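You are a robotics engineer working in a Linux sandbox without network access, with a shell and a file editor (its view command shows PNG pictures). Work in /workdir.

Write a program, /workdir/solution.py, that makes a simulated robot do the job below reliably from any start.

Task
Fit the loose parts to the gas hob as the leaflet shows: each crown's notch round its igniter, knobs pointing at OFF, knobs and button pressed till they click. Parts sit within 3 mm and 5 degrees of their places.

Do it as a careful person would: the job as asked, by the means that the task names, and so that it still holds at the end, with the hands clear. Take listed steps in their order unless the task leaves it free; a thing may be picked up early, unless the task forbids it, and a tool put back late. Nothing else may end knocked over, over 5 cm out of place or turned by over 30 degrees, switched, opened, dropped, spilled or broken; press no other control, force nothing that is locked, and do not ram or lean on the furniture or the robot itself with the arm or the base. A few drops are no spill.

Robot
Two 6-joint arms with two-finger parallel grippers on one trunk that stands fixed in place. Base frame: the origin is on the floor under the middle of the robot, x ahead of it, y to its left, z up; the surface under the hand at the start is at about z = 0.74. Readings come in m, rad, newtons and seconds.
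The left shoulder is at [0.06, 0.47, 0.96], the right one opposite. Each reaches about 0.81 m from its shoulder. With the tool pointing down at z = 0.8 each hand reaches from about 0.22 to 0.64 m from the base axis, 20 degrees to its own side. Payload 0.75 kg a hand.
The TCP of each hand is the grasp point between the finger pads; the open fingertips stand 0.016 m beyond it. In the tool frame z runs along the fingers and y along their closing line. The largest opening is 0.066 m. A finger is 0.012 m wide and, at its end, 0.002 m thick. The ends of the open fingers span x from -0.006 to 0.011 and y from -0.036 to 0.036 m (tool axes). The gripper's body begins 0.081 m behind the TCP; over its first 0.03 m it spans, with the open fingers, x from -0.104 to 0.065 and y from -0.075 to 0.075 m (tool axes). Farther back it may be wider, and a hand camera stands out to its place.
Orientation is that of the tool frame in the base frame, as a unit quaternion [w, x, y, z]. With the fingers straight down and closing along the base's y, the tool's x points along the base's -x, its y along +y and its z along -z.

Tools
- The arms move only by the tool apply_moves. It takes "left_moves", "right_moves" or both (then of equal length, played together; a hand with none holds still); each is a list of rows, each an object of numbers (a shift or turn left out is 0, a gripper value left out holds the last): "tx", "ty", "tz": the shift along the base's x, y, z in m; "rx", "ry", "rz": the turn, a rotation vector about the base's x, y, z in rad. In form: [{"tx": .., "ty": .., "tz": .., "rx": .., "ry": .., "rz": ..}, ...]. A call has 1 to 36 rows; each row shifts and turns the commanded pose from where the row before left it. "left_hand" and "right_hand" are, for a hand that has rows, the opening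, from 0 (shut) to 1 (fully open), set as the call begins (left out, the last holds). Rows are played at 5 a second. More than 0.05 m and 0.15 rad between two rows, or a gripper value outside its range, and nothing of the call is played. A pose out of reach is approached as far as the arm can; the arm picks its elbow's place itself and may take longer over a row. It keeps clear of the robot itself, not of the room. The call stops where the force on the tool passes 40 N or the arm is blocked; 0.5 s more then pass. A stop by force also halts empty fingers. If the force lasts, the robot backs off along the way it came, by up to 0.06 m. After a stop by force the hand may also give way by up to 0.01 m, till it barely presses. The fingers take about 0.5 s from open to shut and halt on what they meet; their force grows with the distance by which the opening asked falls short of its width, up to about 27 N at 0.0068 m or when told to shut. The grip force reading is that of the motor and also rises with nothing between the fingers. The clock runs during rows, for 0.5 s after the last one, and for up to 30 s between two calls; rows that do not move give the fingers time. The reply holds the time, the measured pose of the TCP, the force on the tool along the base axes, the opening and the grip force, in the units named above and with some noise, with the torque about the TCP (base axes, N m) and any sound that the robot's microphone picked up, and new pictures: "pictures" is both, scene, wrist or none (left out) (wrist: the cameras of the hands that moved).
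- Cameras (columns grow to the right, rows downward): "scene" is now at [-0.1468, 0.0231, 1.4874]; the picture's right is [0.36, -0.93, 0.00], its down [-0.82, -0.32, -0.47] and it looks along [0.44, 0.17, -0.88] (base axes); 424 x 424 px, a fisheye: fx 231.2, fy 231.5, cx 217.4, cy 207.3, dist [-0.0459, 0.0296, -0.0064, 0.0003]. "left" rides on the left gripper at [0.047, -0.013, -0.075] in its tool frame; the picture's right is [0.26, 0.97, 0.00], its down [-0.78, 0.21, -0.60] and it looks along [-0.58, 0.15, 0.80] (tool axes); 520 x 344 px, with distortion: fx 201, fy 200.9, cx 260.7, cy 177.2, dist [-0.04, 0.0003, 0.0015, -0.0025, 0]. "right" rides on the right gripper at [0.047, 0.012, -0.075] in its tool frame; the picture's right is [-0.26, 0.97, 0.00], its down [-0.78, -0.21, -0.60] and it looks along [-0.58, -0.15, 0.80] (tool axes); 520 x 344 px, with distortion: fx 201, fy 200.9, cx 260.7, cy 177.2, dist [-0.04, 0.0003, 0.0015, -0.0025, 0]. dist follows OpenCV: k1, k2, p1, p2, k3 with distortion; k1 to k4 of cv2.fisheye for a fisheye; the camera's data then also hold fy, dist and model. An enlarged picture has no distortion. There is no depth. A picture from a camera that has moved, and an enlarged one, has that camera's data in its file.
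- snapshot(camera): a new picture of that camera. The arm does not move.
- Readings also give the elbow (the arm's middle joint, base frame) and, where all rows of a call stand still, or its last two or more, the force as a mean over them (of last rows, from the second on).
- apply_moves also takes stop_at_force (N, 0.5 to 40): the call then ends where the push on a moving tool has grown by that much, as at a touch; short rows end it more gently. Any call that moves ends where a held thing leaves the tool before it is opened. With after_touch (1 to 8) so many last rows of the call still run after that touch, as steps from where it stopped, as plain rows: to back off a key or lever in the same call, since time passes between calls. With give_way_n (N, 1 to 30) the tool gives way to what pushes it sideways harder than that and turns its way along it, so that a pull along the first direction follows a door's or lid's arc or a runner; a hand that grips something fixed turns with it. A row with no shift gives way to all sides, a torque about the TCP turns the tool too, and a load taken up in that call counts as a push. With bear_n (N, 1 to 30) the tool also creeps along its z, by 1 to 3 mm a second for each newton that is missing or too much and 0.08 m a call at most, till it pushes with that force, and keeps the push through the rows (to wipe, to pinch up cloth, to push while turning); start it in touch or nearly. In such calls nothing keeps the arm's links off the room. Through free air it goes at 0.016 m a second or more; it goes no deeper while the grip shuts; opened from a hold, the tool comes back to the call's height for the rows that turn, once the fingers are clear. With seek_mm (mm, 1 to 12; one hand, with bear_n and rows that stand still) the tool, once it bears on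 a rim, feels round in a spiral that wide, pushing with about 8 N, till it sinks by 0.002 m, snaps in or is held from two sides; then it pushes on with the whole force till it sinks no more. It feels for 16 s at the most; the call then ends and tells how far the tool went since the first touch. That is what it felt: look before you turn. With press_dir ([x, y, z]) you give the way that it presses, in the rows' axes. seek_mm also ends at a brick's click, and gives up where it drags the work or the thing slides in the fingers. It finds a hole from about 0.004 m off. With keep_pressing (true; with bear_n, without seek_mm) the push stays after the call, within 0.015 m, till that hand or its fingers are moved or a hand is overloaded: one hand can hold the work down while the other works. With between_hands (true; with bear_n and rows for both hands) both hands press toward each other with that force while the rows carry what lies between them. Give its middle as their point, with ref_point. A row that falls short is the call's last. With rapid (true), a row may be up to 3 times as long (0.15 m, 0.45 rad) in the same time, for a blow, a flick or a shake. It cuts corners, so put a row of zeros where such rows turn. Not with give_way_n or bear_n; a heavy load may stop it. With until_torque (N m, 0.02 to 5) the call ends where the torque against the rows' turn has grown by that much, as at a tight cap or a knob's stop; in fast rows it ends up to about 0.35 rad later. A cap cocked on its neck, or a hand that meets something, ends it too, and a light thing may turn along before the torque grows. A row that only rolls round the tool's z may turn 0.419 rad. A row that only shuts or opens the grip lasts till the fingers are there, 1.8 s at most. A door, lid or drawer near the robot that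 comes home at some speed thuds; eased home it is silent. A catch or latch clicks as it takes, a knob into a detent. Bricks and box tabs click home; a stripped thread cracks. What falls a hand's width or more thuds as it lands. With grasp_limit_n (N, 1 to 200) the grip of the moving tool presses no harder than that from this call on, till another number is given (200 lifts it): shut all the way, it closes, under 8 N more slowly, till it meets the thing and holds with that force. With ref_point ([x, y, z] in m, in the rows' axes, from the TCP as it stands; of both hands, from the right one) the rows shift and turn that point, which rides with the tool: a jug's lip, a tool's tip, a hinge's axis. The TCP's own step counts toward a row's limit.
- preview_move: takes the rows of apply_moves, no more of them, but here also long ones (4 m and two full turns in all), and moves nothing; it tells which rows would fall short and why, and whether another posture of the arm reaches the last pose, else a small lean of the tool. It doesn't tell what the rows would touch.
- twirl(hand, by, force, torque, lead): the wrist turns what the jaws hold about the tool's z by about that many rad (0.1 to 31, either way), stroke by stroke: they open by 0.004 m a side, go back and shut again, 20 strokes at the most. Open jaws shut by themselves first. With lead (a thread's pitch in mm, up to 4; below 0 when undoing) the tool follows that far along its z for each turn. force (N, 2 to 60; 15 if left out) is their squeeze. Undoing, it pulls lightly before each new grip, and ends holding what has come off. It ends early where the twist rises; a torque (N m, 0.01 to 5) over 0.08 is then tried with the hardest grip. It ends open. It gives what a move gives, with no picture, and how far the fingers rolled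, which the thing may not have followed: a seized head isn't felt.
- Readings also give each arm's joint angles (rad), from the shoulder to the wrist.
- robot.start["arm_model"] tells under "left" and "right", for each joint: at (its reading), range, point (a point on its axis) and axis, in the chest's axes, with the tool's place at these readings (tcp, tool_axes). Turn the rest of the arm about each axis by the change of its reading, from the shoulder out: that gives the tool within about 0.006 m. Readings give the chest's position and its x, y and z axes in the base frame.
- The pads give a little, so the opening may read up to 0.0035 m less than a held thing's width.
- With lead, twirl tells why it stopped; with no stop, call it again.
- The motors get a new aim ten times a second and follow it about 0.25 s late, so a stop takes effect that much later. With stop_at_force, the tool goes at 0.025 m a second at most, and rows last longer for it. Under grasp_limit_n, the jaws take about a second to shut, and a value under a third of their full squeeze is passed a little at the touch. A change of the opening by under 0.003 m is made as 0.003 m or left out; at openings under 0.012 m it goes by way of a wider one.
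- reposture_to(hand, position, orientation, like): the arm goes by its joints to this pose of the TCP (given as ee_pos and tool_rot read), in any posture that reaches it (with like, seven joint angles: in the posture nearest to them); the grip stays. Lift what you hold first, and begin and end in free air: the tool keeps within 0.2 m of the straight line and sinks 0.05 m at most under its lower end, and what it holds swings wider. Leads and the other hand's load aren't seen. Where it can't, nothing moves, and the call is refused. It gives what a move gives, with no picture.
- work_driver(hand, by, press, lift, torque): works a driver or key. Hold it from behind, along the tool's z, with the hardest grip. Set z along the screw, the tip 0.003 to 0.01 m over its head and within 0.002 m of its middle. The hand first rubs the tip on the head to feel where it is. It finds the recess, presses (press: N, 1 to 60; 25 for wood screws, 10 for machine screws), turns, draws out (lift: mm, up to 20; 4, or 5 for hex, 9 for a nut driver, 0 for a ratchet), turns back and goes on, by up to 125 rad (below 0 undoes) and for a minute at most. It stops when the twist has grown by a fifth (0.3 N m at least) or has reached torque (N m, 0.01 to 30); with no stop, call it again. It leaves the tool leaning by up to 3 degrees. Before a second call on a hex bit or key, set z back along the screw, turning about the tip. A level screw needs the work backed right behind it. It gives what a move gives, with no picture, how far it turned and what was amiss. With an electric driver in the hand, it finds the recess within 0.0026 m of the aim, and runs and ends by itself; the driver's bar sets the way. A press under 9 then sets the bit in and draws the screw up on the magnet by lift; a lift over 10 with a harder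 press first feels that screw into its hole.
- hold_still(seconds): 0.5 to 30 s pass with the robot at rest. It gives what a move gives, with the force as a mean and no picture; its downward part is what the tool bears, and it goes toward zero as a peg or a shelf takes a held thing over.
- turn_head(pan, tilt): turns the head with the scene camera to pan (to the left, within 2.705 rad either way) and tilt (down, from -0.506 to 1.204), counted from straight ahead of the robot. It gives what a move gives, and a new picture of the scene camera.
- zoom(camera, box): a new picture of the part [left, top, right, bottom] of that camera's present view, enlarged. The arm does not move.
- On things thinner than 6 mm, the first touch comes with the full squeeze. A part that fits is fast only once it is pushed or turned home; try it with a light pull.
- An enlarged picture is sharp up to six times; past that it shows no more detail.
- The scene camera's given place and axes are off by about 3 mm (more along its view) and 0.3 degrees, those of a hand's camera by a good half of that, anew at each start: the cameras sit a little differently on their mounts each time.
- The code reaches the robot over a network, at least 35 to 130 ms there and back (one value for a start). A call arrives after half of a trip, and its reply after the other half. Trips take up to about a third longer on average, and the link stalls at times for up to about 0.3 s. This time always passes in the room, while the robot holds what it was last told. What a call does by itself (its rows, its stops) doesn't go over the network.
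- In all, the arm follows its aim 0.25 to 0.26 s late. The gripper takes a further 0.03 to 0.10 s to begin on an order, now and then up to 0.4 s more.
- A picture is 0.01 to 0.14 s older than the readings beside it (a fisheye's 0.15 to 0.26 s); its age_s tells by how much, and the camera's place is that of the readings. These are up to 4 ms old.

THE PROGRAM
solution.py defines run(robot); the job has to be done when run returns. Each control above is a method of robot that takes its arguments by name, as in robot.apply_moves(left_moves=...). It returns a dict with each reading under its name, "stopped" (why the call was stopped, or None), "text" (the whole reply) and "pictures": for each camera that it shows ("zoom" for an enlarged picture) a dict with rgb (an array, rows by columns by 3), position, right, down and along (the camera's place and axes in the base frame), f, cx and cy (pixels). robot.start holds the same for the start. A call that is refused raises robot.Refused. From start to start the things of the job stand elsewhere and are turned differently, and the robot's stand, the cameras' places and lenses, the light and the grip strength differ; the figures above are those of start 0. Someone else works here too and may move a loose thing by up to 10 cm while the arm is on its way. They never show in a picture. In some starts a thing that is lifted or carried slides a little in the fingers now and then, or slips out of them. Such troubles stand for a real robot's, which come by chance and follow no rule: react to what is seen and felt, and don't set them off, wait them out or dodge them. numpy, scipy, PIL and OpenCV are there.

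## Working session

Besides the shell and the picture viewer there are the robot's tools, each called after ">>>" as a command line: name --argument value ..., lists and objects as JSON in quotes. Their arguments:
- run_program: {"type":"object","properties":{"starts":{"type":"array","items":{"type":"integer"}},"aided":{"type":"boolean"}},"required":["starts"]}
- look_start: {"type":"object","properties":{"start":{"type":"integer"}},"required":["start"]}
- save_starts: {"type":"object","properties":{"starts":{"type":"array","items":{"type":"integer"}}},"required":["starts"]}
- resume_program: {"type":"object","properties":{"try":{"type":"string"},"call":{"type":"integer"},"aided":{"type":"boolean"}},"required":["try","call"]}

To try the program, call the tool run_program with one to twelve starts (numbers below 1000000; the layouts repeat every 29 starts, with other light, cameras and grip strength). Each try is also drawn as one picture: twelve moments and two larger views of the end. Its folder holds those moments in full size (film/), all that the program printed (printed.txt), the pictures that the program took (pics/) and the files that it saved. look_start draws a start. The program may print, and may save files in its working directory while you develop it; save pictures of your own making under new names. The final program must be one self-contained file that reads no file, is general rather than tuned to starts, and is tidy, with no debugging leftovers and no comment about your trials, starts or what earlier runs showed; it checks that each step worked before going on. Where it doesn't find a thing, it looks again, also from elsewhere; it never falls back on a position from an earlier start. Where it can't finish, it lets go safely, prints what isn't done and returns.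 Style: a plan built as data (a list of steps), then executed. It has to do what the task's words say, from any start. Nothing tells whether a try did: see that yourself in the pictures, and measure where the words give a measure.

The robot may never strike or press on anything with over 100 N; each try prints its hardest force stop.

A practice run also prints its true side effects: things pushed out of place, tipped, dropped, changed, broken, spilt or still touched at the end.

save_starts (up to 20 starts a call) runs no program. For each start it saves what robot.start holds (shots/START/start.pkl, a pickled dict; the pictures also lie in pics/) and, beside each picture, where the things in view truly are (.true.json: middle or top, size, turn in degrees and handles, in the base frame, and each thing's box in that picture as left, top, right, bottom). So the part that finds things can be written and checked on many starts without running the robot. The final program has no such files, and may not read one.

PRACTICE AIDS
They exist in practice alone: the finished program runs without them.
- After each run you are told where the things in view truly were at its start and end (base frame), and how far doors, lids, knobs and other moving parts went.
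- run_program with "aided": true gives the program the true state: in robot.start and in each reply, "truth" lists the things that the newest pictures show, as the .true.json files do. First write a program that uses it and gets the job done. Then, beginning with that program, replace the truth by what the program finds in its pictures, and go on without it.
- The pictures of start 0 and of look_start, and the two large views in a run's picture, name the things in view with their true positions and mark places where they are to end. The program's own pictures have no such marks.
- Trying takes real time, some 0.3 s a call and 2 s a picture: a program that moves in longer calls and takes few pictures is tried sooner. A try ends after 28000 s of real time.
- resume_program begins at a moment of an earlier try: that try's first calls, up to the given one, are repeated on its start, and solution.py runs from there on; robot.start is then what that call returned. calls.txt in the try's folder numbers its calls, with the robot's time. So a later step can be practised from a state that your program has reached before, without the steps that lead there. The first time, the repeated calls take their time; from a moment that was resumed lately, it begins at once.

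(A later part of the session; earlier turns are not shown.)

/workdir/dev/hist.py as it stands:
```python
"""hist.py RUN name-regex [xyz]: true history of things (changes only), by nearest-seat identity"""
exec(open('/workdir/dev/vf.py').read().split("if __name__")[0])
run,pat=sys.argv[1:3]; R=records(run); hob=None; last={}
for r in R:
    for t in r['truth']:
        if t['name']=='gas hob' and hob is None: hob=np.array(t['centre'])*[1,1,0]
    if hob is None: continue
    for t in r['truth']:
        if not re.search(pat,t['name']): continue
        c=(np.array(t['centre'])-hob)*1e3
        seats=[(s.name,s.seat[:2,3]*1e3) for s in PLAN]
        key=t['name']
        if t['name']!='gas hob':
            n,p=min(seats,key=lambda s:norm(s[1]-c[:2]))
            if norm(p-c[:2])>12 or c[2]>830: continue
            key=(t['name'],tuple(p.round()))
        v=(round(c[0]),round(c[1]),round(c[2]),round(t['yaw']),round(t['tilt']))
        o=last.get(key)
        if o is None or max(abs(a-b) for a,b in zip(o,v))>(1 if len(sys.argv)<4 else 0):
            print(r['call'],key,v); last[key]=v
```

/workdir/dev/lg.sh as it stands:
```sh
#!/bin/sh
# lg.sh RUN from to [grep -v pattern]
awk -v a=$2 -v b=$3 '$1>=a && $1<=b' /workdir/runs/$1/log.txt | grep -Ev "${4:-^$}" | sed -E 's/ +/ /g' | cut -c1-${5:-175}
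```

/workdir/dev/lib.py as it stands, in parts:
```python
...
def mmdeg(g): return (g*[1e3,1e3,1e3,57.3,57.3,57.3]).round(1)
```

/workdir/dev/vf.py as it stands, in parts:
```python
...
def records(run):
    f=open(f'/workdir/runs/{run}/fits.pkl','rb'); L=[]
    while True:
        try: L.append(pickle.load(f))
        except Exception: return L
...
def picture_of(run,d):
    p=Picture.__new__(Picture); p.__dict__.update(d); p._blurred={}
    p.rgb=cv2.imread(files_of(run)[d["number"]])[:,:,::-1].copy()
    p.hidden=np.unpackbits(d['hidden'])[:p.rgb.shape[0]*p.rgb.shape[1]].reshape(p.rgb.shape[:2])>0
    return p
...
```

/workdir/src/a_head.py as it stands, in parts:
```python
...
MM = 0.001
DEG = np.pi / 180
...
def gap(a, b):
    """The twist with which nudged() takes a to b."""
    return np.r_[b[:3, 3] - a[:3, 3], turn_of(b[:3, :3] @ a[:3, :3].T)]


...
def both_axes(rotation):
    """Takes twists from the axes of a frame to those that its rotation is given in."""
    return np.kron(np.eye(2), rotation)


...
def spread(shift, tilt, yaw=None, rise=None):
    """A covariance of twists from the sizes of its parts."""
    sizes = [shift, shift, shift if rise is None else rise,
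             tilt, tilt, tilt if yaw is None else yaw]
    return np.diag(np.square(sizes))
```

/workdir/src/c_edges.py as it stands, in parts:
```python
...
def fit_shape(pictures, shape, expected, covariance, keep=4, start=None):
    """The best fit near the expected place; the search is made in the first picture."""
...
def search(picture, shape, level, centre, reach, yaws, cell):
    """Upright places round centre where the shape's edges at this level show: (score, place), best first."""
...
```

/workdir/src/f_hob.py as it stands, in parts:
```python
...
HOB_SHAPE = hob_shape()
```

```bash
cd /workdir && dev/lg.sh 017_start10 1225 1345 'fit |steer|line|settle' 200 | head -70
```

```text
1226 MEASURE knob True True at [-140.5 -85.7 806.0] yaw -1.8 tilt 8.8 TRUE [-138.0 -85.0 801.0] yaw -1 tilt 0 ERR [-2.5 -0.7 5.0] -0.8
1226 CHECK left knob REMEDY [-0.8 -1.1 7.5 8.8 -1.8] [-138.0 -85.0 801.0] yaw -1 tilt 0 ERR [-2.5 -0.7 5.0] -0.8
1227 cross left [0.27 0.14 0.878] miss [2.6 -0.5 4.2 1.5 1.7 1.3]
1229 MEASURE knob True True at [-138.6 -87.1 805.2] yaw -1.3 tilt 11.4 TRUE [-138.0 -85.0 801.0] yaw -1 tilt 0 ERR [-0.6 -2.1 4.2] -0.3
1229 CHECK left knob REMEDY [1.5 -3.1 6.8 11.4 -1.3] [-138.0 -85.0 801.0] yaw -1 tilt 0 ERR [-0.6 -2.1 4.2] -0.3
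1229 LEG left knob from [-136.5 -88.1 10.4 -4.8 -10.4 -1.1] to [-138.0 -85.0 3.6 0.0 0.0 0.2] final cost 0.2 tilt 7 q [ 0.97 0.4 1.9 -0.16 0.86 0.02]
1230 cross left [0.3 0.154 0.878] miss [-1.5 0.5 -6.0 1.4 0.5 -0.5]
1231 MEASURE knob False True at [-138.6 -87.1 805.2] yaw -1.3 tilt 11.4 TRUE [-138.0 -85.0 801.0] yaw -1 tilt 0 ERR [-0.6 -2.1 4.2] -0.3
1231 TROUBLE the knob isn't where it was
1231 ACT find
1232 cross left [0.318 0.164 0.947] miss [2.9 -2.3 -7.1 0.9 0.0 0.1]
1234 cross left [0.332 0.152 0.871] miss [0.0 -0.7 -6.0 0.8 0.5 0.0]
1236 MEASURE knob True True at [-137.9 -84.9 796.5] yaw -1.3 tilt 0.5 TRUE [-138.0 -85.0 801.0] yaw -1 tilt 0 ERR [0.1 0.1 -4.5] -0.3
1236 ADOPT 2 sightings -> [('knob', '[-137.8 -84.9 1.5 -0.2 -0.5 -1.1]')]
1237 cross left [0.309 0.175 0.878] miss [1.9 0.8 -5.2 0.7 0.6 -0.0]
1239 MEASURE knob True True at [-137.9 -84.9 796.9] yaw -1.2 tilt 0.2 TRUE [-138.0 -85.0 801.0] yaw -1 tilt 0 ERR [0.1 0.1 -4.1] -0.2
1239 CHECK left knob ok [0.1 0.2 -1.7 0.2 -1.2] [-138.0 -85.0 801.0] yaw -1 tilt 0 ERR [0.1 0.1 -4.1] -0.2
1239 END left knob True 2185s
1239 STEP spark button
1239 LEG right spark button from [-200.9 -517.0 -43.6 -0.0 0.0 -0.0] to [-55.0 -195.0 4.0 0.0 0.0 -89.8] final cost 1.6 tilt 24 q [ 0.56 0.39 2.31 0.6 0.71 -2.51]
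1240 cross left [0.27 0.47 1.08] miss [0.4 -1.2 3.0 -0.8 -0.3 0.4]
1241 cross right [ 0.26 -0.279 0.821] miss [-2.3 -2.1 -1.6 -0.2 0.8 0.0]
1242 MEASURE spark button True True at [-203.3 -518.5 748.0] yaw -0.2 tilt 0.0 TRUE [-200.0 -518.0 748.0] yaw -10 tilt 0 ERR [-3.3 -0.5 0.0] 0.0
1244 MEASURE spark button True True at [-203.4 -518.2 748.0] yaw -0.2 tilt 0.0 TRUE [-200.0 -518.0 748.0] yaw -10 tilt 0 ERR [-3.4 -0.2 0.0] 0.0
1252 grip 0.0 -> 16.8 [-0.0 0.0 -0.1 -0.0 0.0 -0.2]
1254 cross right [0.387 0.054 0.851] miss [-1.3 -2.3 -7.5 -1.8 0.2 0.2]
1256 HELD spark button slid [-3.4 0.2 1.9 0.6 -0.6 -0.5] at [-54.0 -196.1 829.1] yaw -89.8 tilt 1.8 TRUE [-55.0 -197.0 833.0] yaw -101 tilt 2 ERR [1.0 0.9 -3.9] 0.0
1261 HELD spark button slid [0.1 0.1 -0.1 -0.2 0.1 0.1] at [-54.4 -196.4 811.2] yaw -89.9 tilt 0.5 TRUE [-55.0 -197.0 815.0] yaw -101 tilt 1 ERR [0.6 0.6 -3.8] 0.0
1271 HELD spark button slid [0.1 -0.0 -0.2 0.0 0.1 -0.0] at [-55.5 -196.3 801.5] yaw -89.7 tilt 0.6 TRUE [-56.0 -197.0 805.0] yaw -101 tilt 1 ERR [0.5 0.7 -3.5] 0.0
1271 INSERTED spark button True [-0.6 -1.3 6.5 0.1 0.6 0.3]
1272 push 8 [-0.3 -0.1 -1.2 -0.3 -0.2 0.3] [4. 9. 6.]
1273 push 14 [-2.5 -4.2 -3.8 -1.2 0.6 0.5] [ 5. 7. 14.]
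1274 push 20 [-2.7 -9.4 -7.3 -2.3 0.7 0.9] [-0. 0. 18.]
1275 push 26 [-2.1 -3.3 -0.1 -0.9 0.4 0.0] [ 9. 15. 26.]
1276 STOPPED apply_moves stopped in row 6 (right hand): the force on the tool passed its limit at 42 N (the readings are from after the stop); the commanded pose is now the measured one
1276 push 32 [-2.4 -3.7 0.2 -1.0 0.5 -0.1] [-2. -1. 2.]
1278 grip 30.0 -> 29.6 [0.4 0.4 0.2 0.1 -0.2 -0.0]
1280 cross right [ 0.27 -0.47 1.08] miss [2.1 3.7 13.9 -0.2 -1.6 -0.2]
1281 cross left [0.386 0.064 0.871] miss [-1.4 2.5 -6.1 0.8 0.4 -0.2]
1283 MEASURE spark button True True at [-65.2 -194.6 804.7] yaw -89.8 tilt 8.5 TRUE [-66.0 -222.0 795.0] yaw 147 tilt 90 ERR [0.8 27.4 9.7] 0.0
1283 CHECK spark button REMEDY [-9.0 0.4 9.8 8.5 0.0] [-66.0 -222.0 795.0] yaw 147 tilt 90 ERR [0.8 27.4 9.7] 0.0
1284 cross left [0.27 0.47 1.08] miss [2.9 -1.5 2.4 -0.4 -0.6 0.9]
1286 cross right [0.348 0.054 0.859] miss [-3.2 -1.6 -5.8 -1.5 1.5 0.3]
1288 MEASURE spark button True True at [-59.5 -196.6 808.1] yaw -89.8 tilt 8.0 TRUE [-66.0 -222.0 795.0] yaw 147 tilt 90 ERR [6.5 25.4 13.1] 0.0
1288 CHECK spark button REMEDY [-3.4 -1.3 13.2 8.0 0.0] [-66.0 -222.0 795.0] yaw 147 tilt 90 ERR [6.5 25.4 13.1] 0.0
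1288 LEG left spark button from [-58.4 -196.3 17.2 7.8 -4.3 -89.5] to [-55.0 -195.0 4.0 0.0 0.0 -29.8] final cost 0.3 tilt 8 q [ 0.93 0.67 1.37 -0.03 0.97 -0.89]
1289 cross right [ 0.27 -0.47 1.08] miss [4.9 3.1 5.9 -0.9 0.9 -0.3]
1290 cross left [0.376 0.054 0.885] miss [-0.4 0.3 -7.2 0.6 1.0 -0.5]
1292 MEASURE spark button True True at [-57.5 -186.3 806.9] yaw -89.6 tilt 14.1 TRUE [-66.0 -222.0 795.0] yaw 147 tilt 90 ERR [8.5 35.7 11.9] 0.0
1292 TROUBLE the spark button lies otherwise than planned for
1293 cross left [0.383 0.076 0.876] miss [1.6 -0.2 -1.3 1.5 -0.1 0.0]
1295 MEASURE spark button True True at [-65.1 -193.4 806.1] yaw -89.8 tilt 9.6 TRUE [-66.0 -222.0 795.0] yaw 147 tilt 90 ERR [0.9 28.6 11.1] 0.0
1295 CHECK spark button REMEDY [-8.8 1.3 11.3 9.6 0.0] [-66.0 -222.0 795.0] yaw 147 tilt 90 ERR [0.9 28.6 11.1] 0.0
1296 cross left [0.347 0.052 0.864] miss [-2.6 1.3 -8.1 1.4 0.9 0.6]
1298 MEASURE spark button True True at [-61.0 -193.5 806.9] yaw -89.8 tilt 9.8 TRUE [-66.0 -222.0 795.0] yaw 147 tilt 90 ERR [5.0 28.5 11.9] 0.0
1298 CHECK spark button REMEDY [-4.7 1.1 12.0 9.8 0.0] [-66.0 -222.0 795.0] yaw 147 tilt 90 ERR [5.0 28.5 11.9] 0.0
1298 LEG left spark button from [-59.7 -193.9 16.0 5.3 -9.5 -89.4] to [-55.0 -195.0 4.0 0.0 0.0 0.2] final cost 0.4 tilt 9 q [ 0.9 0.65 1.43 0.05 0.92 -1.48]
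1299 cross left [0.375 0.061 0.883] miss [-0.3 -0.1 -1.4 1.3 -0.4 -0.3]
1301 MEASURE spark button True True at [-53.3 -186.2 806.7] yaw -89.6 tilt 14.8 TRUE [-66.0 -222.0 795.0] yaw 147 tilt 90 ERR [12.7 35.8 11.7] 0.0
1301 TROUBLE the spark button lies otherwise than planned for
1302 cross left [0.388 0.076 0.876] miss [2.0 -2.3 -3.5 2.9 0.6 0.8]
1304 MEASURE spark button True True at [-63.1 -194.3 806.0] yaw -90.0 tilt 17.0 TRUE [-66.0 -222.0 795.0] yaw 147 tilt 90 ERR [2.9 27.7 11.0] 0.0
1304 CHECK spark button REMEDY [-5.8 0.1 11.3 17.0 0.0] [-66.0 -222.0 795.0] yaw 147 tilt 90 ERR [2.9 27.7 11.0] 0.0
1305 cross left [0.352 0.052 0.863] miss [-1.5 0.5 -10.0 1.4 1.4 0.5]
1307 MEASURE spark button True True at [-59.4 -193.2 806.6] yaw -89.9 tilt 14.6 TRUE [-66.0 -222.0 795.0] yaw 147 tilt 90 ERR [6.6 28.8 11.6] 0.0
1307 CHECK spark button REMEDY [-2.5 0.9 11.8 14.6 0.0] [-66.0 -222.0 795.0] yaw 147 tilt 90 ERR [6.6 28.8 11.6] 0.0
1307 LEG left spark button from [-57.5 -194.1 15.8 5.8 -15.1 -89.2] to [-55.0 -195.0 4.0 0.0 0.0 30.2] final cost 0.4 tilt 10 q [ 0.91 0.64 1.45 0.01 0.89 -1.98]
1308 cross left [0.373 0.063 0.882] miss [1.0 -0.1 -1.8 0.3 -0.4 0.3]
1310 MEASURE spark button True True at [-51.3 -188.4 808.1] yaw -89.7 tilt 10.8 TRUE [-66.0 -222.0 795.0] yaw 147 tilt 90 ERR [14.7 33.6 13.1] 0.0
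1310 TROUBLE the spark button lies otherwise than planned for
```

```bash
cd /workdir && cat > dev/ins.py <<'EOF'
"""ins.py RUNPREFIX regex: the steer steps of each insertion"""
import sys,glob,re
for f in sorted(glob.glob(f'/workdir/runs/{sys.argv[1]}*/log.txt')):
    o=''
    for l in open(f):
        if int(l.split()[0] if l.split()[0].isdigit() else 0)>1400: break
        if 'HELD' in l: prev=o; o=''; err=l.split('ERR')[-1].split(']')[0]
        if 'LEG' in l: leg=l.split()[2][0].upper()+re.search(r'tilt (\S+)',l)[1]
        if ' steer' in l:
            m=re.search(r'steer \[(.*?)\] dz (\S+) F \[(.*)\]',l); dz=float(m[2]); o+=('(%s)'%' '.join(m[1].split()[:2]) if dz==0 else '[%s|%.0f F%s]'%(m[1],dz,m[3].split()[2].rstrip('.')))
        if 'SEEK' in l: o+=' SEEK'+l.split('SEEK')[1].split(']')[0][:16]
        if 'INSERTED' in l and re.search(sys.argv[2],l): print(f.split('/')[-2][9:],l.split()[0],leg,prev,'=>',re.search(r'\[(\S+ \S+ \S+)',l)[1])
EOF
python3 dev/ins.py 017 'knob|button' | cut -c1-250 | head -36; for k in crown cap support knob button; do grep -h "CHECK.* $k ok" runs/017_start*/log.txt | sed -E 's/.*ok \[([^]]*)\].*/\1/' | python3 -c "
import sys,numpy as np
a=np.array([l.split() for l in sys.stdin],float); print('$k',len(a),np.median(a,0).round(1),a.std(0).round(1))"; done
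```

```text
1 593 R16 [-0.7 0.6 2.3|-6 F4](0.1 -0.8)(-0.7 -0.1)(-0.7 -0.2)(-0.0 -0.6)[0.3 -0.8 -0.7|-4 F3][1.1 -0.4 3.6|-4 F8] => -0.2 1.4 9.9
1 1168 L8 [-1.0 0.4 0.2|-4 F4](-1.4 0.7)(0.3 -0.1)(0.2 -0.0)[-0.4 0.5 -0.7|-4 F2][-0.8 1.0 -0.1|-4 F3][-0.5 0.5 0.2|-4 F5] => 0.5 -0.6 0.6
1 1234 L10 [0.9 0.9 1.0|-6 F3](0.6 1.0)(-1.7 0.2)(0.1 -0.3)(0.0 -0.1)[-0.3 0.9 -0.4|-4 F4][-0.6 1.1 0.6|-4 F4][-0.6 0.9 -0.1|-4 F5][-0.3 1.0 2.2|-3 F7] => 0.6 0.4 0.2
1 1273 R24 [-0.0 -0.4 3.5|-6 F4](-0.5 -1.0)(-0.9 -0.3)(-0.5 -0.6)(0.6 0.3)[1.8 1.7 3.8|-4 F3] SEEK [-0.1 -2.1 -11. => 0.3 0.0 0.0
10 574 R16 [0.7 1.1 3.4|-6 F4](0.6 0.4)(-1.1 -1.0)(-0.1 -1.7)(0.4 -1.1)[0.2 0.8 1.1|-4 F4][0.2 1.5 2.5|-4 F4][0.0 2.1 3.2|-4 F4][-0.3 2.0 2.8|-4 F4][-0.2 2.0 2.7|-4 F4][-0.6 1.8 1.9|-4 F4][-0.4 1.9 2.5|-4 F5][-0.5 2.0 1.8|-4 F4][-0.1 2.5 2.9|-4 F6] =
10 1147 L0 [0.6 0.5 1.1|-5 F4](-0.6 -1.2)(0.3 0.3)(0.2 0.4)(0.1 0.7)[-0.4 1.6 0.2|-4 F5][0.4 0.1 2.3|-4 F6][0.3 -0.3 1.6|-4 F5][0.4 -0.0 1.0|-4 F4][0.2 -0.3 1.2|-4 F5] => 0.0 -0.1 0.8
10 1216 L0 [0.7 -1.4 3.0|-4 F3](-0.7 0.4)(-0.2 0.9)(-0.5 0.3)(-0.2 0.2)[0.5 -0.3 1.0|-4 F4][1.2 -2.0 1.9|-4 F4][1.3 -1.9 3.1|-4 F8][1.3 -1.8 3.9|-4 F10] => 1.0 -1.6 10.0
10 1271 R24 [0.6 0.9 3.7|-4 F4](-1.0 -1.9)(-0.6 1.1)(0.9 -0.5)(0.4 -0.4)[-1.4 0.3 2.3|-4 F4][-1.3 -0.3 1.0|-4 F3][-1.1 0.0 3.5|-4 F4] => -0.6 -1.3 6.5
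3 506 L0 [0.3 0.8 0.1|-7 F4](0.3 0.8)(-0.0 -0.0)[0.6 0.9 -0.4|-4 F6][0.8 0.4 -0.1|-4 F5][0.7 0.6 -0.5|-4 F4] => -0.1 0.1 1.0
3 575 L0 [0.9 -0.1 0.7|-8 F4](0.1 0.8)(-0.6 0.4)(-1.3 -0.1)(-1.1 0.2)[0.9 -1.4 3.3|-4 F4] SEEK [1.1 1.4 -14.9  => 0.2 -0.3 -0.6
3 1133 L0 [-3.1 1.3 -1.3|-6 F3](0.8 -1.0)(0.2 -0.6)(-0.0 -0.5)(-0.0 -0.4)[-0.6 0.7 1.7|-4 F7][0.8 0.5 -0.3|-4 F5][1.0 0.4 -1.0|-4 F4][1.1 0.0 1.3|-3 F15] => -0.0 -0.9 -0.3
4 542 R1 [0.6 2.9 3.4|-5 F3](-1.4 -1.5)(0.4 0.9)(-0.6 -1.0)(-1.0 -0.7)[0.6 1.4 1.6|-4 F4][0.7 -0.4 0.4|-4 F1][1.1 -0.3 1.8|-4 F6][1.0 -0.5 0.9|-4 F4][0.9 -0.3 3.0|-4 F4][0.7 -0.4 1.8|-4 F5] => 0.4 0.2 0.0
4 584 R8 [0.7 1.9 5.7|-6 F4](0.4 0.3)(0.2 0.0)[-0.3 -0.9 1.9|-4 F4][-0.7 -1.5 0.5|-4 F3][-0.6 -1.4 2.7|-4 F4][-0.2 -0.7 3.4|-4 F6] SEEK [2.5 1.7 -13.4  => -0.4 1.0 0.3
4 848 L8 [0.3 -0.3 0.9|-4 F3](-0.2 0.4)(-0.3 0.5)(-0.5 0.7)(-0.8 0.8)[-0.3 -0.4 3.6|-4 F9] SEEK [-5.6 3.3 -5.7  => -5.7 4.2 8.4
4 867 L8 [-0.1 0.5 2.5|-7 F4](-0.5 1.2)(0.2 -0.5)(-0.1 0.2)[0.2 -0.5 2.5|-4 F3][0.8 -0.1 3.3|-4 F7] SEEK [1.6 -1.3 -3.7  => 2.8 -0.0 11.0
4 913 L8 [-0.1 0.5 -0.8|-5 F4](-0.2 0.8)(-0.3 1.0)(-0.2 0.9)(0.8 -1.6)[0.9 -1.8 3.9|-4 F12] SEEK [-0.8 1.7 -3.6  => -0.7 2.4 11.5
4 929 L8 [0.4 0.2 3.1|-6 F3](0.1 0.6)(0.2 0.0)[0.3 -0.7 0.3|-4 F5][0.8 -1.4 3.6|-4 F8] SEEK [-0.1 0.8 -3.1  => 0.8 0.8 11.8
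4 978 L8 [-0.3 1.8 -1.4|-7 F4](-1.2 -1.5)(-1.0 -1.5)(-1.1 -0.7)(-0.8 0.1)[-0.8 0.0 3.9|-4 F11] SEEK [2.1 -5.5 -6.2  => 1.6 -3.6 9.5
4 1025 L8 [0.4 -0.3 2.1|-5 F4](0.2 0.1)[-0.8 1.3 1.2|-4 F9][-0.7 1.2 4.0|-4 F11] SEEK [1.8 -1.0 -0.2  => 2.7 0.8 12.7
4 1043 L8 [1.6 -0.7 2.6|-6 F4](1.7 0.3)(0.6 1.6)(-0.8 1.7)(-0.5 0.4)[0.5 -2.0 2.1|-4 F6][0.7 -2.4 4.0|-4 F10] SEEK [2.5 -0.7 -0.8  => 4.6 -2.3 12.6
4 1058 L8 [0.0 -0.3 3.2|-5 F4][0.1 -0.7 0.8|-4 F3][0.1 -0.9 2.2|-4 F8][0.5 -1.5 4.1|-4 F10] SEEK [1.6 -1.2 -0.8  => 3.4 -2.0 12.4
4 1111 L8 [-2.4 2.6 -2.2|-7 F6](-0.5 0.2)(0.2 -0.5)(0.3 -0.5)(0.2 -0.7)[0.3 -0.7 3.9|-4 F9] SEEK [2.4 0.5 -0.4 0 => 4.0 0.7 12.7
4 1129 L8 [-1.4 0.6 1.4|-6 F3](-1.8 0.7)(-0.7 -0.1)(-0.8 -0.4)(2.3 -0.8)[1.2 -0.2 2.2|-4 F4][1.4 -0.3 3.9|-4 F10] SEEK [2.6 -1.5 -0.4  => 5.0 -1.1 12.3
4 1146 L8 [-0.8 -0.5 1.5|-8 F2](-1.1 -0.3)(-0.7 1.4)(-0.6 0.3)(0.7 -0.6)[1.1 -0.8 2.5|-4 F9][1.6 -0.7 3.8|-4 F12] SEEK [1.7 -1.4 -0.3  => 4.7 -1.3 12.6
4 1193 L8 [0.2 -0.3 2.8|-6 F4](-1.1 1.2)(-1.3 1.4)(-1.7 0.9)(0.5 -2.1)[2.0 -1.8 3.5|-4 F5] SEEK [2.0 -0.8 -0.7  => 5.3 -2.0 12.6
4 1210 L8 [-0.4 1.7 0.1|-8 F4](-0.2 0.3)(-0.3 0.3)(-0.3 0.4)(-0.3 0.4)[0.1 0.1 3.8|-4 F9] SEEK [2.4 -1.2 -0.4  => 3.9 -0.8 12.9
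4 1236 L8 [-1.6 0.7 0.8|-6 F4](-0.3 0.4)(-0.4 0.5)(1.0 -0.7)(0.6 0.0)[0.5 0.0 3.6|-4 F9] SEEK [3.0 -1.3 -0.6  => 5.0 -0.7 12.4
4 1285 L8 [-0.2 0.3 1.0|-4 F3](-0.2 0.4)(-0.2 0.5)(-0.1 0.5)(-0.1 0.5)[-0.3 0.8 1.3|-4 F5][0.3 -0.3 4.1|-4 F8] SEEK [-5.5 2.3 -4.4  => -5.7 3.6 10.1
4 1300 L8 [-0.0 -0.3 3.4|-7 F4](-0.1 -0.2)[-1.9 1.8 -1.1|-4 F5][0.3 -0.8 3.7|-4 F11] SEEK [-0.8 0.1 -1.5  => -0.3 0.2 12.1
4 1318 L8 [0.9 -0.9 4.9|-5 F3](0.5 -0.8)(-1.4 1.9)(-0.6 -0.3)(2.0 0.8)[0.7 1.1 -0.0|-4 F4][1.1 -0.3 4.2|-4 F8] SEEK [-0.4 0.4 -2.2  => 0.7 1.2 12.3
4 1388 L8 [0.7 0.7 -0.1|-5 F3](1.0 0.2)(0.9 0.5)(0.9 0.5)(0.8 0.5)[1.0 0.0 3.7|-4 F11] SEEK [2.2 -4.3 -6.2  => 2.9 -2.2 9.3
5 561 L0 [0.0 0.5 0.0|-4 F5](-0.1 0.5)(0.7 0.0)(0.6 0.0)(0.5 0.1)[-0.9 0.4 1.6|-4 F4][-0.6 0.3 3.0|-4 F6][-0.0 -0.0 3.0|-4 F5][-0.1 -0.2 1.7|-4 F4][-0.1 -0.3 3.5|-4 F5] => -0.6 0.6 7.0
5 684 L0 [-1.0 -0.8 0.2|-5 F3](-0.4 -0.9)(1.1 0.7)(0.4 -0.4)(0.6 -0.2)[0.9 -0.5 2.0|-4 F4][0.7 -0.7 1.8|-4 F4][1.2 -1.0 3.7|-4 F13] => 0.9 -0.1 9.7
5 732 L7 [-1.0 -0.3 -0.5|-6 F3](-1.1 0.3)(-0.9 0.8)(1.1 0.4)(0.5 0.6)[0.3 -0.8 1.0|-4 F3][0.4 -0.7 0.7|-4 F5][0.3 -0.7 1.0|-4 F5][-0.1 -0.6 1.2|-4 F6] => -0.6 0.4 0.8
5 1248 Lnan [-0.8 -1.5 -0.1|-7 F5](-0.5 -0.3)(-0.5 -0.2)(-0.5 -0.1)(1.4 0.3)[-0.4 0.1 0.5|-4 F3][0.3 -0.6 1.4|-4 F5][0.2 -0.6 1.7|-4 F4][0.2 -0.7 1.4|-4 F5][0.2 -0.4 2.4|-4 F6][0.1 -0.5 2.2|-3 F8] => -0.5 0.7 0.0
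5 1286 L0 [-0.0 -0.1 0.9|-6 F4][0.6 -0.2 0.0|-4 F5][0.8 -0.5 -0.4|-4 F5][-0.2 -0.6 -0.3|-4 F5] => -0.8 0.3 0.2
crown 24 [ 0.5 -0.2  0.7  0.1  0. ] [0.8 0.5 0.6 0.3 0.7]
cap 45 [ 0.4  0.3 -1.7  0.3  0. ] [0.9 0.8 0.4 0.1 0. ]
support 45 [-0.9  0.4  1.4  0.1  0. ] [0.6 0.6 0.5 0.1 0.2]
knob 35 [ 0.1  0.4 -1.5  0.2 -0.3] [0.2 0.2 0.4 0.1 1. ]
button 12 [ 0.2  0.  -1.4  0.4  0. ] [0.2 0.1 0.5 0.1 0. ]
```

```bash
cd /workdir && python3 dev/hist.py 017_start4 'gas hob' all | head -12; dev/lg.sh 017_start4 755 826 'fit |steer|MEASURE|cross' 170 | head -60
```

```text
21 gas hob (0, 0, 773, -90, 0)
815 gas hob (-3, 2, 773, -91, 0)
850 gas hob (-3, 3, 773, -91, 0)
866 gas hob (-3, 2, 773, -91, 0)
1928 gas hob (-4, 3, 773, -91, 0)
1988 gas hob (-6, 5, 773, -92, 0)
2783 gas hob (-7, 5, 773, -92, 0)
2801 gas hob (-6, 5, 773, -92, 0)
2926 gas hob (-7, 5, 773, -92, 0)
3240 gas hob (-6, 5, 773, -92, 0)
4636 gas hob (-6, 6, 773, -92, 0)
4721 gas hob (-7, 6, 773, -92, 0)
 757 CHECK middle knob REMEDY [-0.0 -0.2 -0.4 0.1 13.3] [-138.0 -140.0 801.0] yaw 13 tilt 0 ERR [-0.0 -0.2 -2.8] 0.3
 760 CHECK middle knob REMEDY [0.6 -3.1 0.6 0.4 12.7] [-138.0 -140.0 801.0] yaw 13 tilt 0 ERR [0.7 -3.1 -1.8] -0.3
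 760 ACT twist
 760 LEG left knob from [-137.4 -143.1 4.2 -0.1 0.3 12.8] to [-137.4 -143.1 4.2 -0.1 0.3 0.1] final cost 0.4 tilt 8 q [ 1.04 0.77 1.23 -0.09 0.98 0.16]
 766 settle True [-0.9 -0.7 -0.2 -0.1 -0.1 -0.0] F [ 9. -14. -5.] n 3
 769 settle True [-0.6 1.2 1.7 0.0 -0.1 0.4] F [ 1. -4. 4.] n 1
 772 grip 0.0 -> 34.6 [-1.4 -1.0 -0.5 -0.1 0.3 0.0]
 774 HELD knob slid [0.4 -1.3 -0.6 -0.1 0.2 -0.0] at [-137.8 -140.2 798.3] yaw 12.9 tilt 0.3 TRUE [-138.0 -140.0 801.0] yaw 13 tilt 0 ERR [0.2 -0.2 -2.7] -0.1
 777 settle False [-1.2 0.0 -0.4 0.0 0.1 -0.8] F [-6. 8. 5.] n 3
 778 line [-0.0 -0.0 0.0 0.0 -0.0 -0.1] F [-7. 10. 5.] n 1
 779 grip 48.0 -> 47.5 [3.7 3.2 -1.7 0.6 -0.5 0.1]
 780 line [-0.1 1.3 -4.2 0.3 0.1 -0.4] F [ 1. -1. -7.] n 1
 783 CHECK middle knob REMEDY [0.0 -0.2 -0.6 0.1 13.3] [-138.0 -140.0 801.0] yaw 13 tilt 0 ERR [0.0 -0.1 -3.0] 0.3
 786 CHECK middle knob REMEDY [0.6 -3.2 0.5 0.2 12.9] [-138.0 -140.0 801.0] yaw 13 tilt 0 ERR [0.6 -3.1 -1.9] -0.1
 786 ACT twist
 786 LEG left knob from [-137.4 -143.2 4.1 -0.2 0.1 12.9] to [-137.4 -143.2 4.1 -0.2 0.1 0.1] final cost 0.4 tilt 8 q [ 1.03 0.76 1.24 -0.05 0.97 -0.13]
 791 settle True [-0.5 0.1 -3.5 0.1 0.3 -0.1] F [ 8. -12. -5.] n 2
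 793 settle True [-1.3 0.6 2.0 0.3 0.4 -0.2] F [ 8. -12. -5.] n 0
 801 grip 0.0 -> 34.6 [-2.9 -1.2 -0.7 -0.0 0.1 -0.3]
 802 TROUBLE the knob doesn't lie in the fingers as it should
 803 grip 0.0 -> 34.6 [0.0 0.0 0.0 0.0 0.0 0.0]
 803 ACT put_aside
 804 TEXT heard: pop
 807 settle True [-0.2 0.4 -2.0 -0.0 0.2 0.1] F [ 10. -13. -4.] n 3
 811 line [0.1 0.0 -0.1 -0.0 -0.0 0.0] F [0. 1. 5.] n 1
 812 grip 48.0 -> 48.2 [0.6 0.7 -0.2 0.2 -0.3 0.1]
 813 line [-0.2 0.1 -2.6 0.2 0.3 0.0] F [ 2. 0. -6.] n 1
 815 LEG left knob from [-103.2 -121.3 0.0 0.0 0.0 15.9] to [-138.0 -140.0 3.6 0.0 0.0 0.1] final cost 0.5 tilt 8 q [ 0.98 0.78 1.22 -0.14 0.99 0.44]
 821 settle True [-0.2 -0.9 1.6 -0.3 -0.2 -0.2] F [ 11. -16. -4.] n 4
 824 settle True [0.4 0.2 -0.2 -0.3 -0.2 0.2] F [ 1. -2. 4.] n 2
```

```bash
cd /workdir && for s in 1 3 4 5 6 7 8 10; do echo -n "$s: "; awk '$2=="fit" && $4=="hob" && $1<1300 {m=substr($5,2); n=substr($6,2); t++; if (m<0.45 || n<20) {f++; if (f<16) printf "%s(%s,%s) ", $3,m,n}} END {print " total",t,"failed",f}' runs/017_start$s/log.txt; done; dev/lg.sh 017_start4 757 760 'XXX' 150; dev/lg.sh 017_start4 833 850 'steer' 190
```

```text
1: 32(0.70,170) 85(0.85,188) 89(0.85,148) 97(0.82,112) 103(0.76,194) 151(0.77,128) 242(0.80,174) 270(0.86,181) 275(0.83,132) 285(0.78,104) 291(0.81,146) 358(0.76,111) 410(0.41,21) 446(0.88,173) 452(0.88,162)  total 161 failed 86
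3: 92(0.78,160) 95(0.72,117) 142(0.77,117) 164(0.82,171) 169(0.79,114) 187(0.70,133) 209(0.85,146) 225(0.84,161) 262(0.80,115) 325(0.88,151) 360(0.93,199) 366(0.86,198) 438(0.58,19) 491(0.88,122) 514(0.80,180)  total 174 failed 89
4: 72(0.81,122) 94(0.72,188) 160(0.82,134) 182(0.68,145) 236(0.11,4) 285(0.75,142) 304(0.81,198) 328(0.57,17) 347(0.77,120) 350(0.59,147) 376(0.41,31) 418(0.87,184) 424(0.77,162) 525(0.83,141) 551(0.77,137)  total 149 failed 82
5: 32(0.45,1) 100(0.40,32) 106(0.36,29) 118(0.24,14) 124(0.80,139) 145(0.87,118) 166(0.86,154) 210(0.87,115) 218(0.83,102) 235(0.87,165) 296(0.80,102) 361(0.84,119) 367(0.86,140) 397(0.87,165) 403(0.85,182)  total 163 failed 97
6: 49(0.89,167) 53(0.87,126) 62(0.81,102) 68(0.80,198) 104(0.75,107) 130(0.40,14) 177(0.87,159) 219(0.88,113) 223(0.88,114) 235(0.87,152) 301(0.83,108) 369(0.87,153) 426(0.82,185) 443(0.94,126) 496(0.77,14)  total 175 failed 27
7: 76(0.89,196) 80(0.87,151) 91(0.74,191) 116(0.86,133) 120(0.80,117) 127(0.71,107) 133(0.80,112) 255(0.20,1) 265(0.85,127) 271(0.84,107) 287(0.81,150) 341(0.55,19) 347(0.79,106) 431(0.90,199) 437(0.83,181)  total 78 failed 28
8: 23(0.74,197) 32(0.91,105) 60(0.89,152) 64(0.88,120) 164(0.80,127) 233(0.29,23) 271(0.22,9) 276(0.00,0) 287(0.79,134) 293(0.79,107) 311(0.76,144) 355(0.24,6) 360(0.17,9) 371(0.20,10) 377(0.78,109)  total 78 failed 31
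10: 32(0.95,142) 90(0.87,192) 112(0.79,195) 135(0.33,30) 150(0.80,111) 228(0.86,161) 257(0.88,192) 263(0.84,146) 273(0.83,116) 279(0.80,138) 346(0.25,12) 356(0.40,26) 410(0.44,22) 455(0.90,193) 461(0.84,166)  total 164 failed 75
 757 fit 757 hob m0.73 n95 [-0.4 -0.3 -0.8 -0.1 0.1 0.0] 
 757 MEASURE knob True True at [-138.0 -140.2 798.2] yaw 13.3 tilt 0.1 TRUE [-138.0 -140.0 801.0] yaw 13 tilt 0 ERR [-0.0 -0.2 -2.8] 0.3
 757 CHECK middle knob REMEDY [-0.0 -0.2 -0.4 0.1 13.3] [-138.0 -140.0 801.0] yaw 13 tilt 0 ERR [-0.0 -0.2 -2.8] 0.3
 758 cross left [ 0.31 -0.005 0.87 ] miss [-0.8 -5.5 13.6 2.2 1.9 1.2]
 759 fit 759 knob m0.73 n126 [0.6 -2.9 1.0 -0.1 0.4 -0.6] mark 1.00
 760 fit 760 hob m0.22 n29 [0.5 -0.4 0.0 -0.0 -0.1 -0.1] 
 760 MEASURE knob True True at [-137.3 -143.1 799.2] yaw 12.7 tilt 0.4 TRUE [-138.0 -140.0 801.0] yaw 13 tilt 0 ERR [0.7 -3.1 -1.8] -0.3
 760 CHECK middle knob REMEDY [0.6 -3.1 0.6 0.4 12.7] [-138.0 -140.0 801.0] yaw 13 tilt 0 ERR [0.7 -3.1 -1.8] -0.3
 760 ACT twist
 760 LEG left knob from [-137.4 -143.1 4.2 -0.1 0.3 12.8] to [-137.4 -143.1 4.2 -0.1 0.3 0.1] final cost 0.4 tilt 8 q [ 1.04 0.77 1.23 -0.09 0.98 0.16
 833 fit 833 knob m0.73 n91 [0.4 1.3 0.1 -0.3 0.2 0.2] mark 1.00
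 834 fit 834 hob m0.15 n20 [-0.1 -0.0 -0.1 0.0 0.0 -0.0] 
 834 HELD knob slid [0.6 1.2 -0.2 0.3 -0.0 -0.3] at [-136.6 -140.3 845.6] yaw 0.4 tilt 0.9 TRUE [-137.0 -140.0 848.0] yaw 0 tilt 0 ERR [0.4 -0.3 -2.4] 0.4
 836 settle True [0.7 0.7 -1.6 0.1 0.1 -0.1] F [-1. 4. 3.] n 2
 837 fit 837 knob m0.76 n94 [-0.0 0.2 0.1 0.3 -0.1 0.1] mark 1.00
 838 fit 838 hob m0.19 n27 [0.2 -0.1 0.1 0.0 -0.0 -0.1] 
 838 HELD knob slid [0.1 0.1 -0.1 -0.2 0.1 -0.1] at [-136.6 -138.9 817.5] yaw -0.1 tilt 0.3 TRUE [-137.0 -138.0 820.0] yaw 0 tilt 1 ERR [0.4 -0.9 -2.5] -0.1
 838 settle True [0.6 0.8 -1.5 0.4 0.0 -0.0] F [-1. 4. 3.] n 0
 846 SEEK [-5.6 3.3 -5.7 -0.1 -0.2 0.1] [-3. 6. 4.]
 847 fit 847 knob m0.84 n100 [-0.9 1.0 1.4 7.4 7.8 -0.1] mark 0.99
 848 fit 848 hob m0.21 n21 [-0.1 -0.0 -0.0 -0.0 -0.0 -0.0] 
 848 HELD knob slid [1.1 0.0 -1.6 0.3 10.8 0.0] at [-142.2 -137.3 806.8] yaw 0.0 tilt 10.3 TRUE [-142.0 -137.0 809.0] yaw -1 tilt 11 ERR [-0.2 -0.3 -2.2] 1.0
 848 INSERTED middle knob False [-5.7 4.2 8.4 7.2 7.4 0.0]
 849 line [-3.2 2.4 -11.6 0.9 0.8 0.1] F [ 2. -3. -6.] n 1
 850 fit 850 knob m0.85 n101 [0.1 -0.0 -0.0 -0.0 -0.1 0.0] mark 0.99
```

```bash
cd /workdir && cat > dev/t25.py <<'EOF'
"""failed hob fits, refitted with a wider prior"""
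exec(open('/workdir/dev/vf.py').read().split("if __name__")[0])
for run in sys.argv[1:]:
    R=[r for r in records(run) if r['shape']=='hob' and 25<r['call']<1300]; B=[r for r in R if r['matched']<0.55 or r['count']<20]
    print(run,len(R),len(B))
    for r in B[:14]:
        P=[picture_of(run,d) for d in r['pics']]; t=time.time()
        c=r['c']+spread(3*MM,0.5*DEG)
        f=fit_shape(P,HOB_SHAPE,r['e'],c,keep=8)
        near=P[-1].camera[:3,:3]
        print('  ',r['call'],'m%.2f n%.0f -> m%.2f n%.0f'%(r['matched'],r['count'],f.matched,f.count),mmdeg(both_axes(near)@gap(r['e'],f.place)),'sd',np.sqrt(np.diag(r['c']))[:3].round(4)*1e3,'%.1fs'%(time.time()-t))
EOF
python3 dev/t25.py 017_start4 017_start5 017_start8 017_start10 | cut -c1-130
```

```text
017_start4 145 76
   146 m0.52 n30 -> m0.92 n53 [ 0.4  0.6 -1.3 -0.  -0.  -0.1] sd [0.7 1.  1.1] 0.1s
   154 m0.54 n27 -> m0.89 n46 [ 0.9  0.5 -0.7 -0.1 -0.1 -0.1] sd [0.6 0.8 1. ] 0.2s
   236 m0.11 n4 -> m0.22 n7 [-0.1 -0.6 -0.2 -0.  -0.1  0. ] sd [0.9 1.4 1.4] 0.1s
   328 m0.57 n17 -> m0.92 n27 [-0.5  0.9 -0.6 -0.1 -0.   0. ] sd [1.  1.1 1.3] 0.3s
   371 m0.54 n38 -> m0.82 n56 [ 0.7 -1.   1.2  0.1 -0.  -0. ] sd [1.1 1.1 1.2] 0.4s
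   376 m0.41 n31 -> m0.81 n65 [-0.4 -0.5  1.4 -0.2  0.2 -0.2] sd [0.7 0.7 0.9] 0.5s
   385 m0.45 n30 -> m0.84 n56 [-0.4 -1.   1.3 -0.1  0.2 -0. ] sd [0.8 0.8 0.9] 0.4s
   595 m0.12 n17 -> m0.84 n115 [-3.  -2.5 -0.4 -0.  -0.   0.3] sd [1.4 1.1 1.5] 0.7s
   610 m0.58 n8 -> m1.00 n13 [-0.1 -0.5  0.6 -0.   0.  -0.1] sd [0.4 0.8 0.9] 0.2s
   622 m0.19 n25 -> m0.70 n92 [ 1.  -3.6  1.  -0.2  0.1 -0.1] sd [1.5 1.1 1.6] 0.3s
   638 m0.19 n3 -> m0.99 n13 [ 0.1 -0.6  0.5 -0.1  0.  -0. ] sd [0.5 0.8 0.9] 0.2s
   650 m0.19 n25 -> m0.85 n111 [ 0.5 -3.7  1.  -0.2  0.1 -0. ] sd [1.5 1.  1.6] 0.3s
   658 m0.26 n4 -> m0.98 n15 [ 0.1 -0.4  0.8 -0.1  0.  -0. ] sd [0.5 0.9 1. ] 0.3s
   665 m0.24 n3 -> m0.99 n14 [ 0.2 -0.7  0.8 -0.   0.  -0.1] sd [0.6 1.1 1.1] 0.4s
017_start5 159 54
   32 m0.45 n1 -> m0.97 n1 [-0.5  0.3 -0.3  0.  -0.  -0.1] sd [2.8 1.3 1.1] 0.5s
   100 m0.40 n32 -> m0.87 n68 [ 1.8 -1.5  0.6  0.1 -0.   0. ] sd [1.5 1.  1.4] 0.7s
   106 m0.36 n29 -> m0.76 n61 [ 2.4 -1.6  1.1  0.1 -0.2  0. ] sd [1.5 1.  1.3] 0.7s
   118 m0.24 n14 -> m0.69 n42 [ 1.5 -1.3  0.6  0.1 -0.1 -0.1] sd [1.4 1.1 1.3] 0.3s
   344 m0.52 n28 -> m0.93 n53 [-0.4  0.4  1.7 -0.   0.1 -0. ] sd [1.2 0.9 1.2] 0.1s
   349 m0.53 n47 -> m0.88 n79 [-0.   0.5  1.6 -0.1  0.  -0.1] sd [0.8 0.7 1. ] 0.6s
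   443 m0.60 n11 -> m0.91 n16 [ 0.3 -0.8  0.6  0.  -0.   0. ] sd [0.8 0.7 0.8] 0.1s
   498 m0.62 n11 -> m0.88 n15 [-0.6  0.1  0.4 -0.  -0.   0. ] sd [0.7 0.7 0.8] 0.1s
   545 m0.53 n14 -> m0.88 n23 [ 0.4  0.7  0.1 -0.  -0.1 -0.2] sd [0.9 1.5 1.5] 0.1s
   549 m0.43 n11 -> m0.75 n17 [-0.3  1.2  0.7 -0.1 -0.   0. ] sd [0.8 1.5 1.5] 0.2s
   561 m0.63 n12 -> m0.79 n15 [-0.3  0.7  0.5 -0.1 -0.   0. ] sd [0.8 1.5 1.5] 0.2s
   582 m0.58 n16 -> m0.81 n21 [ 0.1  0.2  0.7 -0.   0.  -0. ] sd [0.5 1.  1.2] 0.6s
   588 m0.73 n12 -> m0.96 n15 [-0.1  0.2  0.5 -0.1 -0.   0. ] sd [0.6 1.2 1.3] 0.3s
   674 m0.64 n15 -> m0.77 n19 [-0.   0.4  0.6  0.  -0.  -0. ] sd [0.5 0.9 1. ] 0.1s
017_start8 74 18
   220 m0.54 n56 -> m0.56 n57 [ 0.1 -0.5 -0.1  0.   0.   0. ] sd [0.7 0.8 0.7] 0.8s
   233 m0.29 n23 -> m0.68 n53 [ 0.3 -1.3  0.4  0.   0.1 -0.1] sd [0.7 0.8 0.7] 0.8s
   271 m0.22 n9 -> m0.93 n55 [-0.3 -2.  -0.2 -0.  -0.1 -0.1] sd [1.3 1.9 2. ] 0.4s
   276 m0.00 n0 -> m0.81 n15 [-0.4 -1.7 -0.3  0.  -0.  -0. ] sd [1.3 1.9 1.9] 0.5s
   355 m0.24 n6 -> m0.60 n14 [ 0.9 -0.4  0.3 -0.1 -0.1 -0.1] sd [1.  1.1 1.3] 0.2s
   360 m0.17 n9 -> m0.86 n50 [ 0.7 -1.1  0.3  0.  -0.2 -0.2] sd [1.  1.1 1.2] 0.8s
   371 m0.20 n10 -> m0.87 n40 [ 0.9 -0.7  0.9 -0.  -0.1 -0.1] sd [1.  1.1 1.2] 0.2s
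   426 m0.23 n28 -> m0.90 n100 [ 0.6 -1.7  1.1 -0.   0.  -0.1] sd [1.2 1.  1.2] 0.4s
   430 m0.22 n19 -> m0.90 n68 [ 1.  -1.7  0.8 -0.1  0.  -0.1] sd [1.2 1.  1.1] 0.3s
   438 m0.19 n14 -> m0.89 n64 [ 0.7 -1.6  0.6 -0.2 -0.1 -0.1] sd [1.2 1.  1.1] 0.3s
   559 m0.58 n20 -> m0.74 n24 [ 0.2 -0.5  0.2  0.  -0.  -0. ] sd [0.7 0.8 0.8] 0.3s
   578 m0.38 n14 -> m0.84 n29 [ 0.4 -0.1  1.4  0.1 -0.  -0.1] sd [0.8 0.7 0.9] 0.1s
   600 m0.73 n19 -> m0.82 n19 [ 0.2 -0.1  0.4 -0.  -0.   0. ] sd [0.7 0.7 0.7] 0.1s
   646 m0.27 n7 -> m0.89 n23 [ 0.6 -0.8 -0.2 -0.1 -0.   0. ] sd [0.9 1.5 1.5] 0.1s
017_start10 160 45
   130 m0.47 n81 -> m0.87 n150 [ 1.4 -1.9  2.5 -0.1 -0.1  0. ] sd [1.2 1.5 1.4] 0.4s
   135 m0.33 n30 -> m0.85 n75 [ 0.5 -0.1  1.5  0.1  0.1 -0.1] sd [0.5 0.8 0.8] 0.5s
   202 m0.53 n30 -> m0.89 n51 [ 0.3  0.4  0.9 -0.  -0.1 -0.1] sd [0.7 0.7 0.7] 0.3s
   346 m0.25 n12 -> m0.79 n40 [-0.   0.1  1.5 -0.1 -0.2 -0.1] sd [0.6 0.8 0.9] 0.2s
   356 m0.40 n26 -> m0.80 n49 [ 0.2  0.4  1.5 -0.  -0.2 -0.1] sd [0.6 0.8 0.9] 0.4s
   410 m0.44 n22 -> m0.84 n42 [ 0.   1.1  0.2  0.1 -0.2 -0.1] sd [0.7 0.8 0.7] 0.2s
   599 m0.19 n3 -> m0.79 n12 [-0.   0.6 -0.9  0.  -0.1  0. ] sd [0.6 1.  1.2] 0.3s
   605 m0.15 n1 -> m0.99 n7 [ 0.4  0.9 -0.5  0.  -0.1 -0. ] sd [0.7 1.2 1.3] 0.1s
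   623 m0.51 n6 -> m0.85 n11 [-0.1  0.3 -0.9  0.  -0.1  0. ] sd [0.6 1.  1. ] 0.3s
   630 m0.11 n1 -> m0.97 n7 [ 0.2  0.7 -0.6  0.1 -0.1 -0. ] sd [0.7 1.2 1.2] 0.3s
   649 m0.49 n6 -> m0.87 n11 [-0.   0.1 -0.9  0.  -0.1  0. ] sd [0.6 1.  1.1] 0.3s
   660 m0.64 n5 -> m0.98 n8 [ 0.1  0.4 -0.5  0.  -0.1 -0. ] sd [0.7 1.2 1.2] 0.3s
   677 m0.53 n8 -> m0.83 n12 [ 0.   0.2 -1.   0.  -0.1  0. ] sd [0.6 1.  1. ] 0.2s
   683 m0.34 n3 -> m0.98 n8 [ 0.5  0.4 -0.7  0.  -0.1  0. ] sd [0.7 1.2 1.2] 0.1s
```

```bash
cd /workdir && dev/lg.sh 017_start5 655 684 'steer|settle|line' 150 | grep -E "fit|HELD"; python3 dev/vf.py 017_start5 669 668 674 673 017_start10 1206 1205 c2 x1.3
```

```text
 655 fit 655 knob m0.82 n141 [0.1 -0.2 -1.3 -0.0 -0.0 -0.1] mark 1.00
 668 fit 668 knob m0.87 n126 [-0.1 -1.0 -0.4 -0.3 0.1 -0.2] mark 1.00
 669 fit 669 hob m0.72 n39 [-0.2 0.4 0.5 -0.0 -0.1 0.0] 
 669 HELD knob slid [-0.8 -0.6 0.4 0.3 -0.2 0.2] at [-136.9 -142.7 857.4] yaw -0.2 tilt 1.3 TRUE [-137.0 -143.0 861.0] yaw 0 tilt 1 ERR [0.1 0.3 -3.6]
 673 fit 673 knob m0.83 n120 [-0.0 0.0 0.0 -0.0 0.1 0.0] mark 1.00
 674 fit 674 hob m0.64 n15 [-0.1 0.2 0.1 0.0 0.0 0.0] 
 674 HELD knob slid [0.0 -0.0 -0.0 0.1 -0.0 -0.0] at [-139.6 -139.3 819.0] yaw -0.3 tilt 0.3 TRUE [-139.0 -139.0 822.0] yaw 0 tilt 1 ERR [-0.6 -0.3 -3
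 683 fit 683 knob m0.82 n118 [-0.1 0.1 0.1 0.6 0.5 -0.4] mark 1.00
 684 fit 684 hob m0.80 n54 [-0.1 0.2 -0.0 0.0 0.0 0.0] 
 684 HELD knob slid [0.2 -0.0 -0.1 0.1 0.8 0.4] at [-137.1 -140.4 808.3] yaw -0.7 tilt 1.2 TRUE [-137.0 -140.0 812.0] yaw -1 tilt 2 ERR [-0.1 -0.4 -3.Traceback (most recent call last):
  File "/workdir/dev/vf.py", line 34, in <module>
    L.append(cv2.resize(cv2.imread(files_of(run)[int(n)]),None,fx=scale,fy=scale)); continue
                                   ~~~~~~~~~~~~~^^^^^^^^
KeyError: 1206
```

View /workdir/view/a.png

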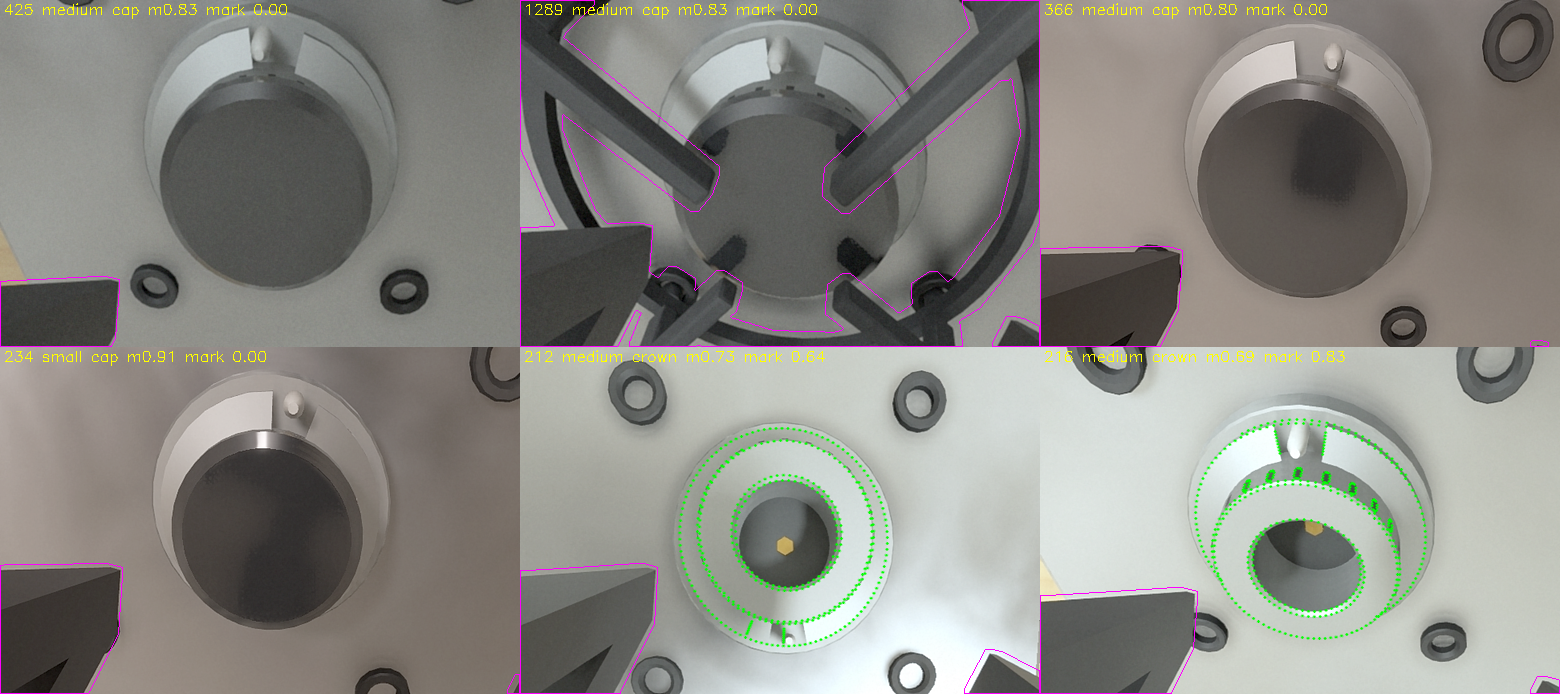

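```bash
cd /workdir && python3 dev/vf.py 017_start5 674 673 017_start10 605 630 c2 x1.3
```

```text
(no output)
```

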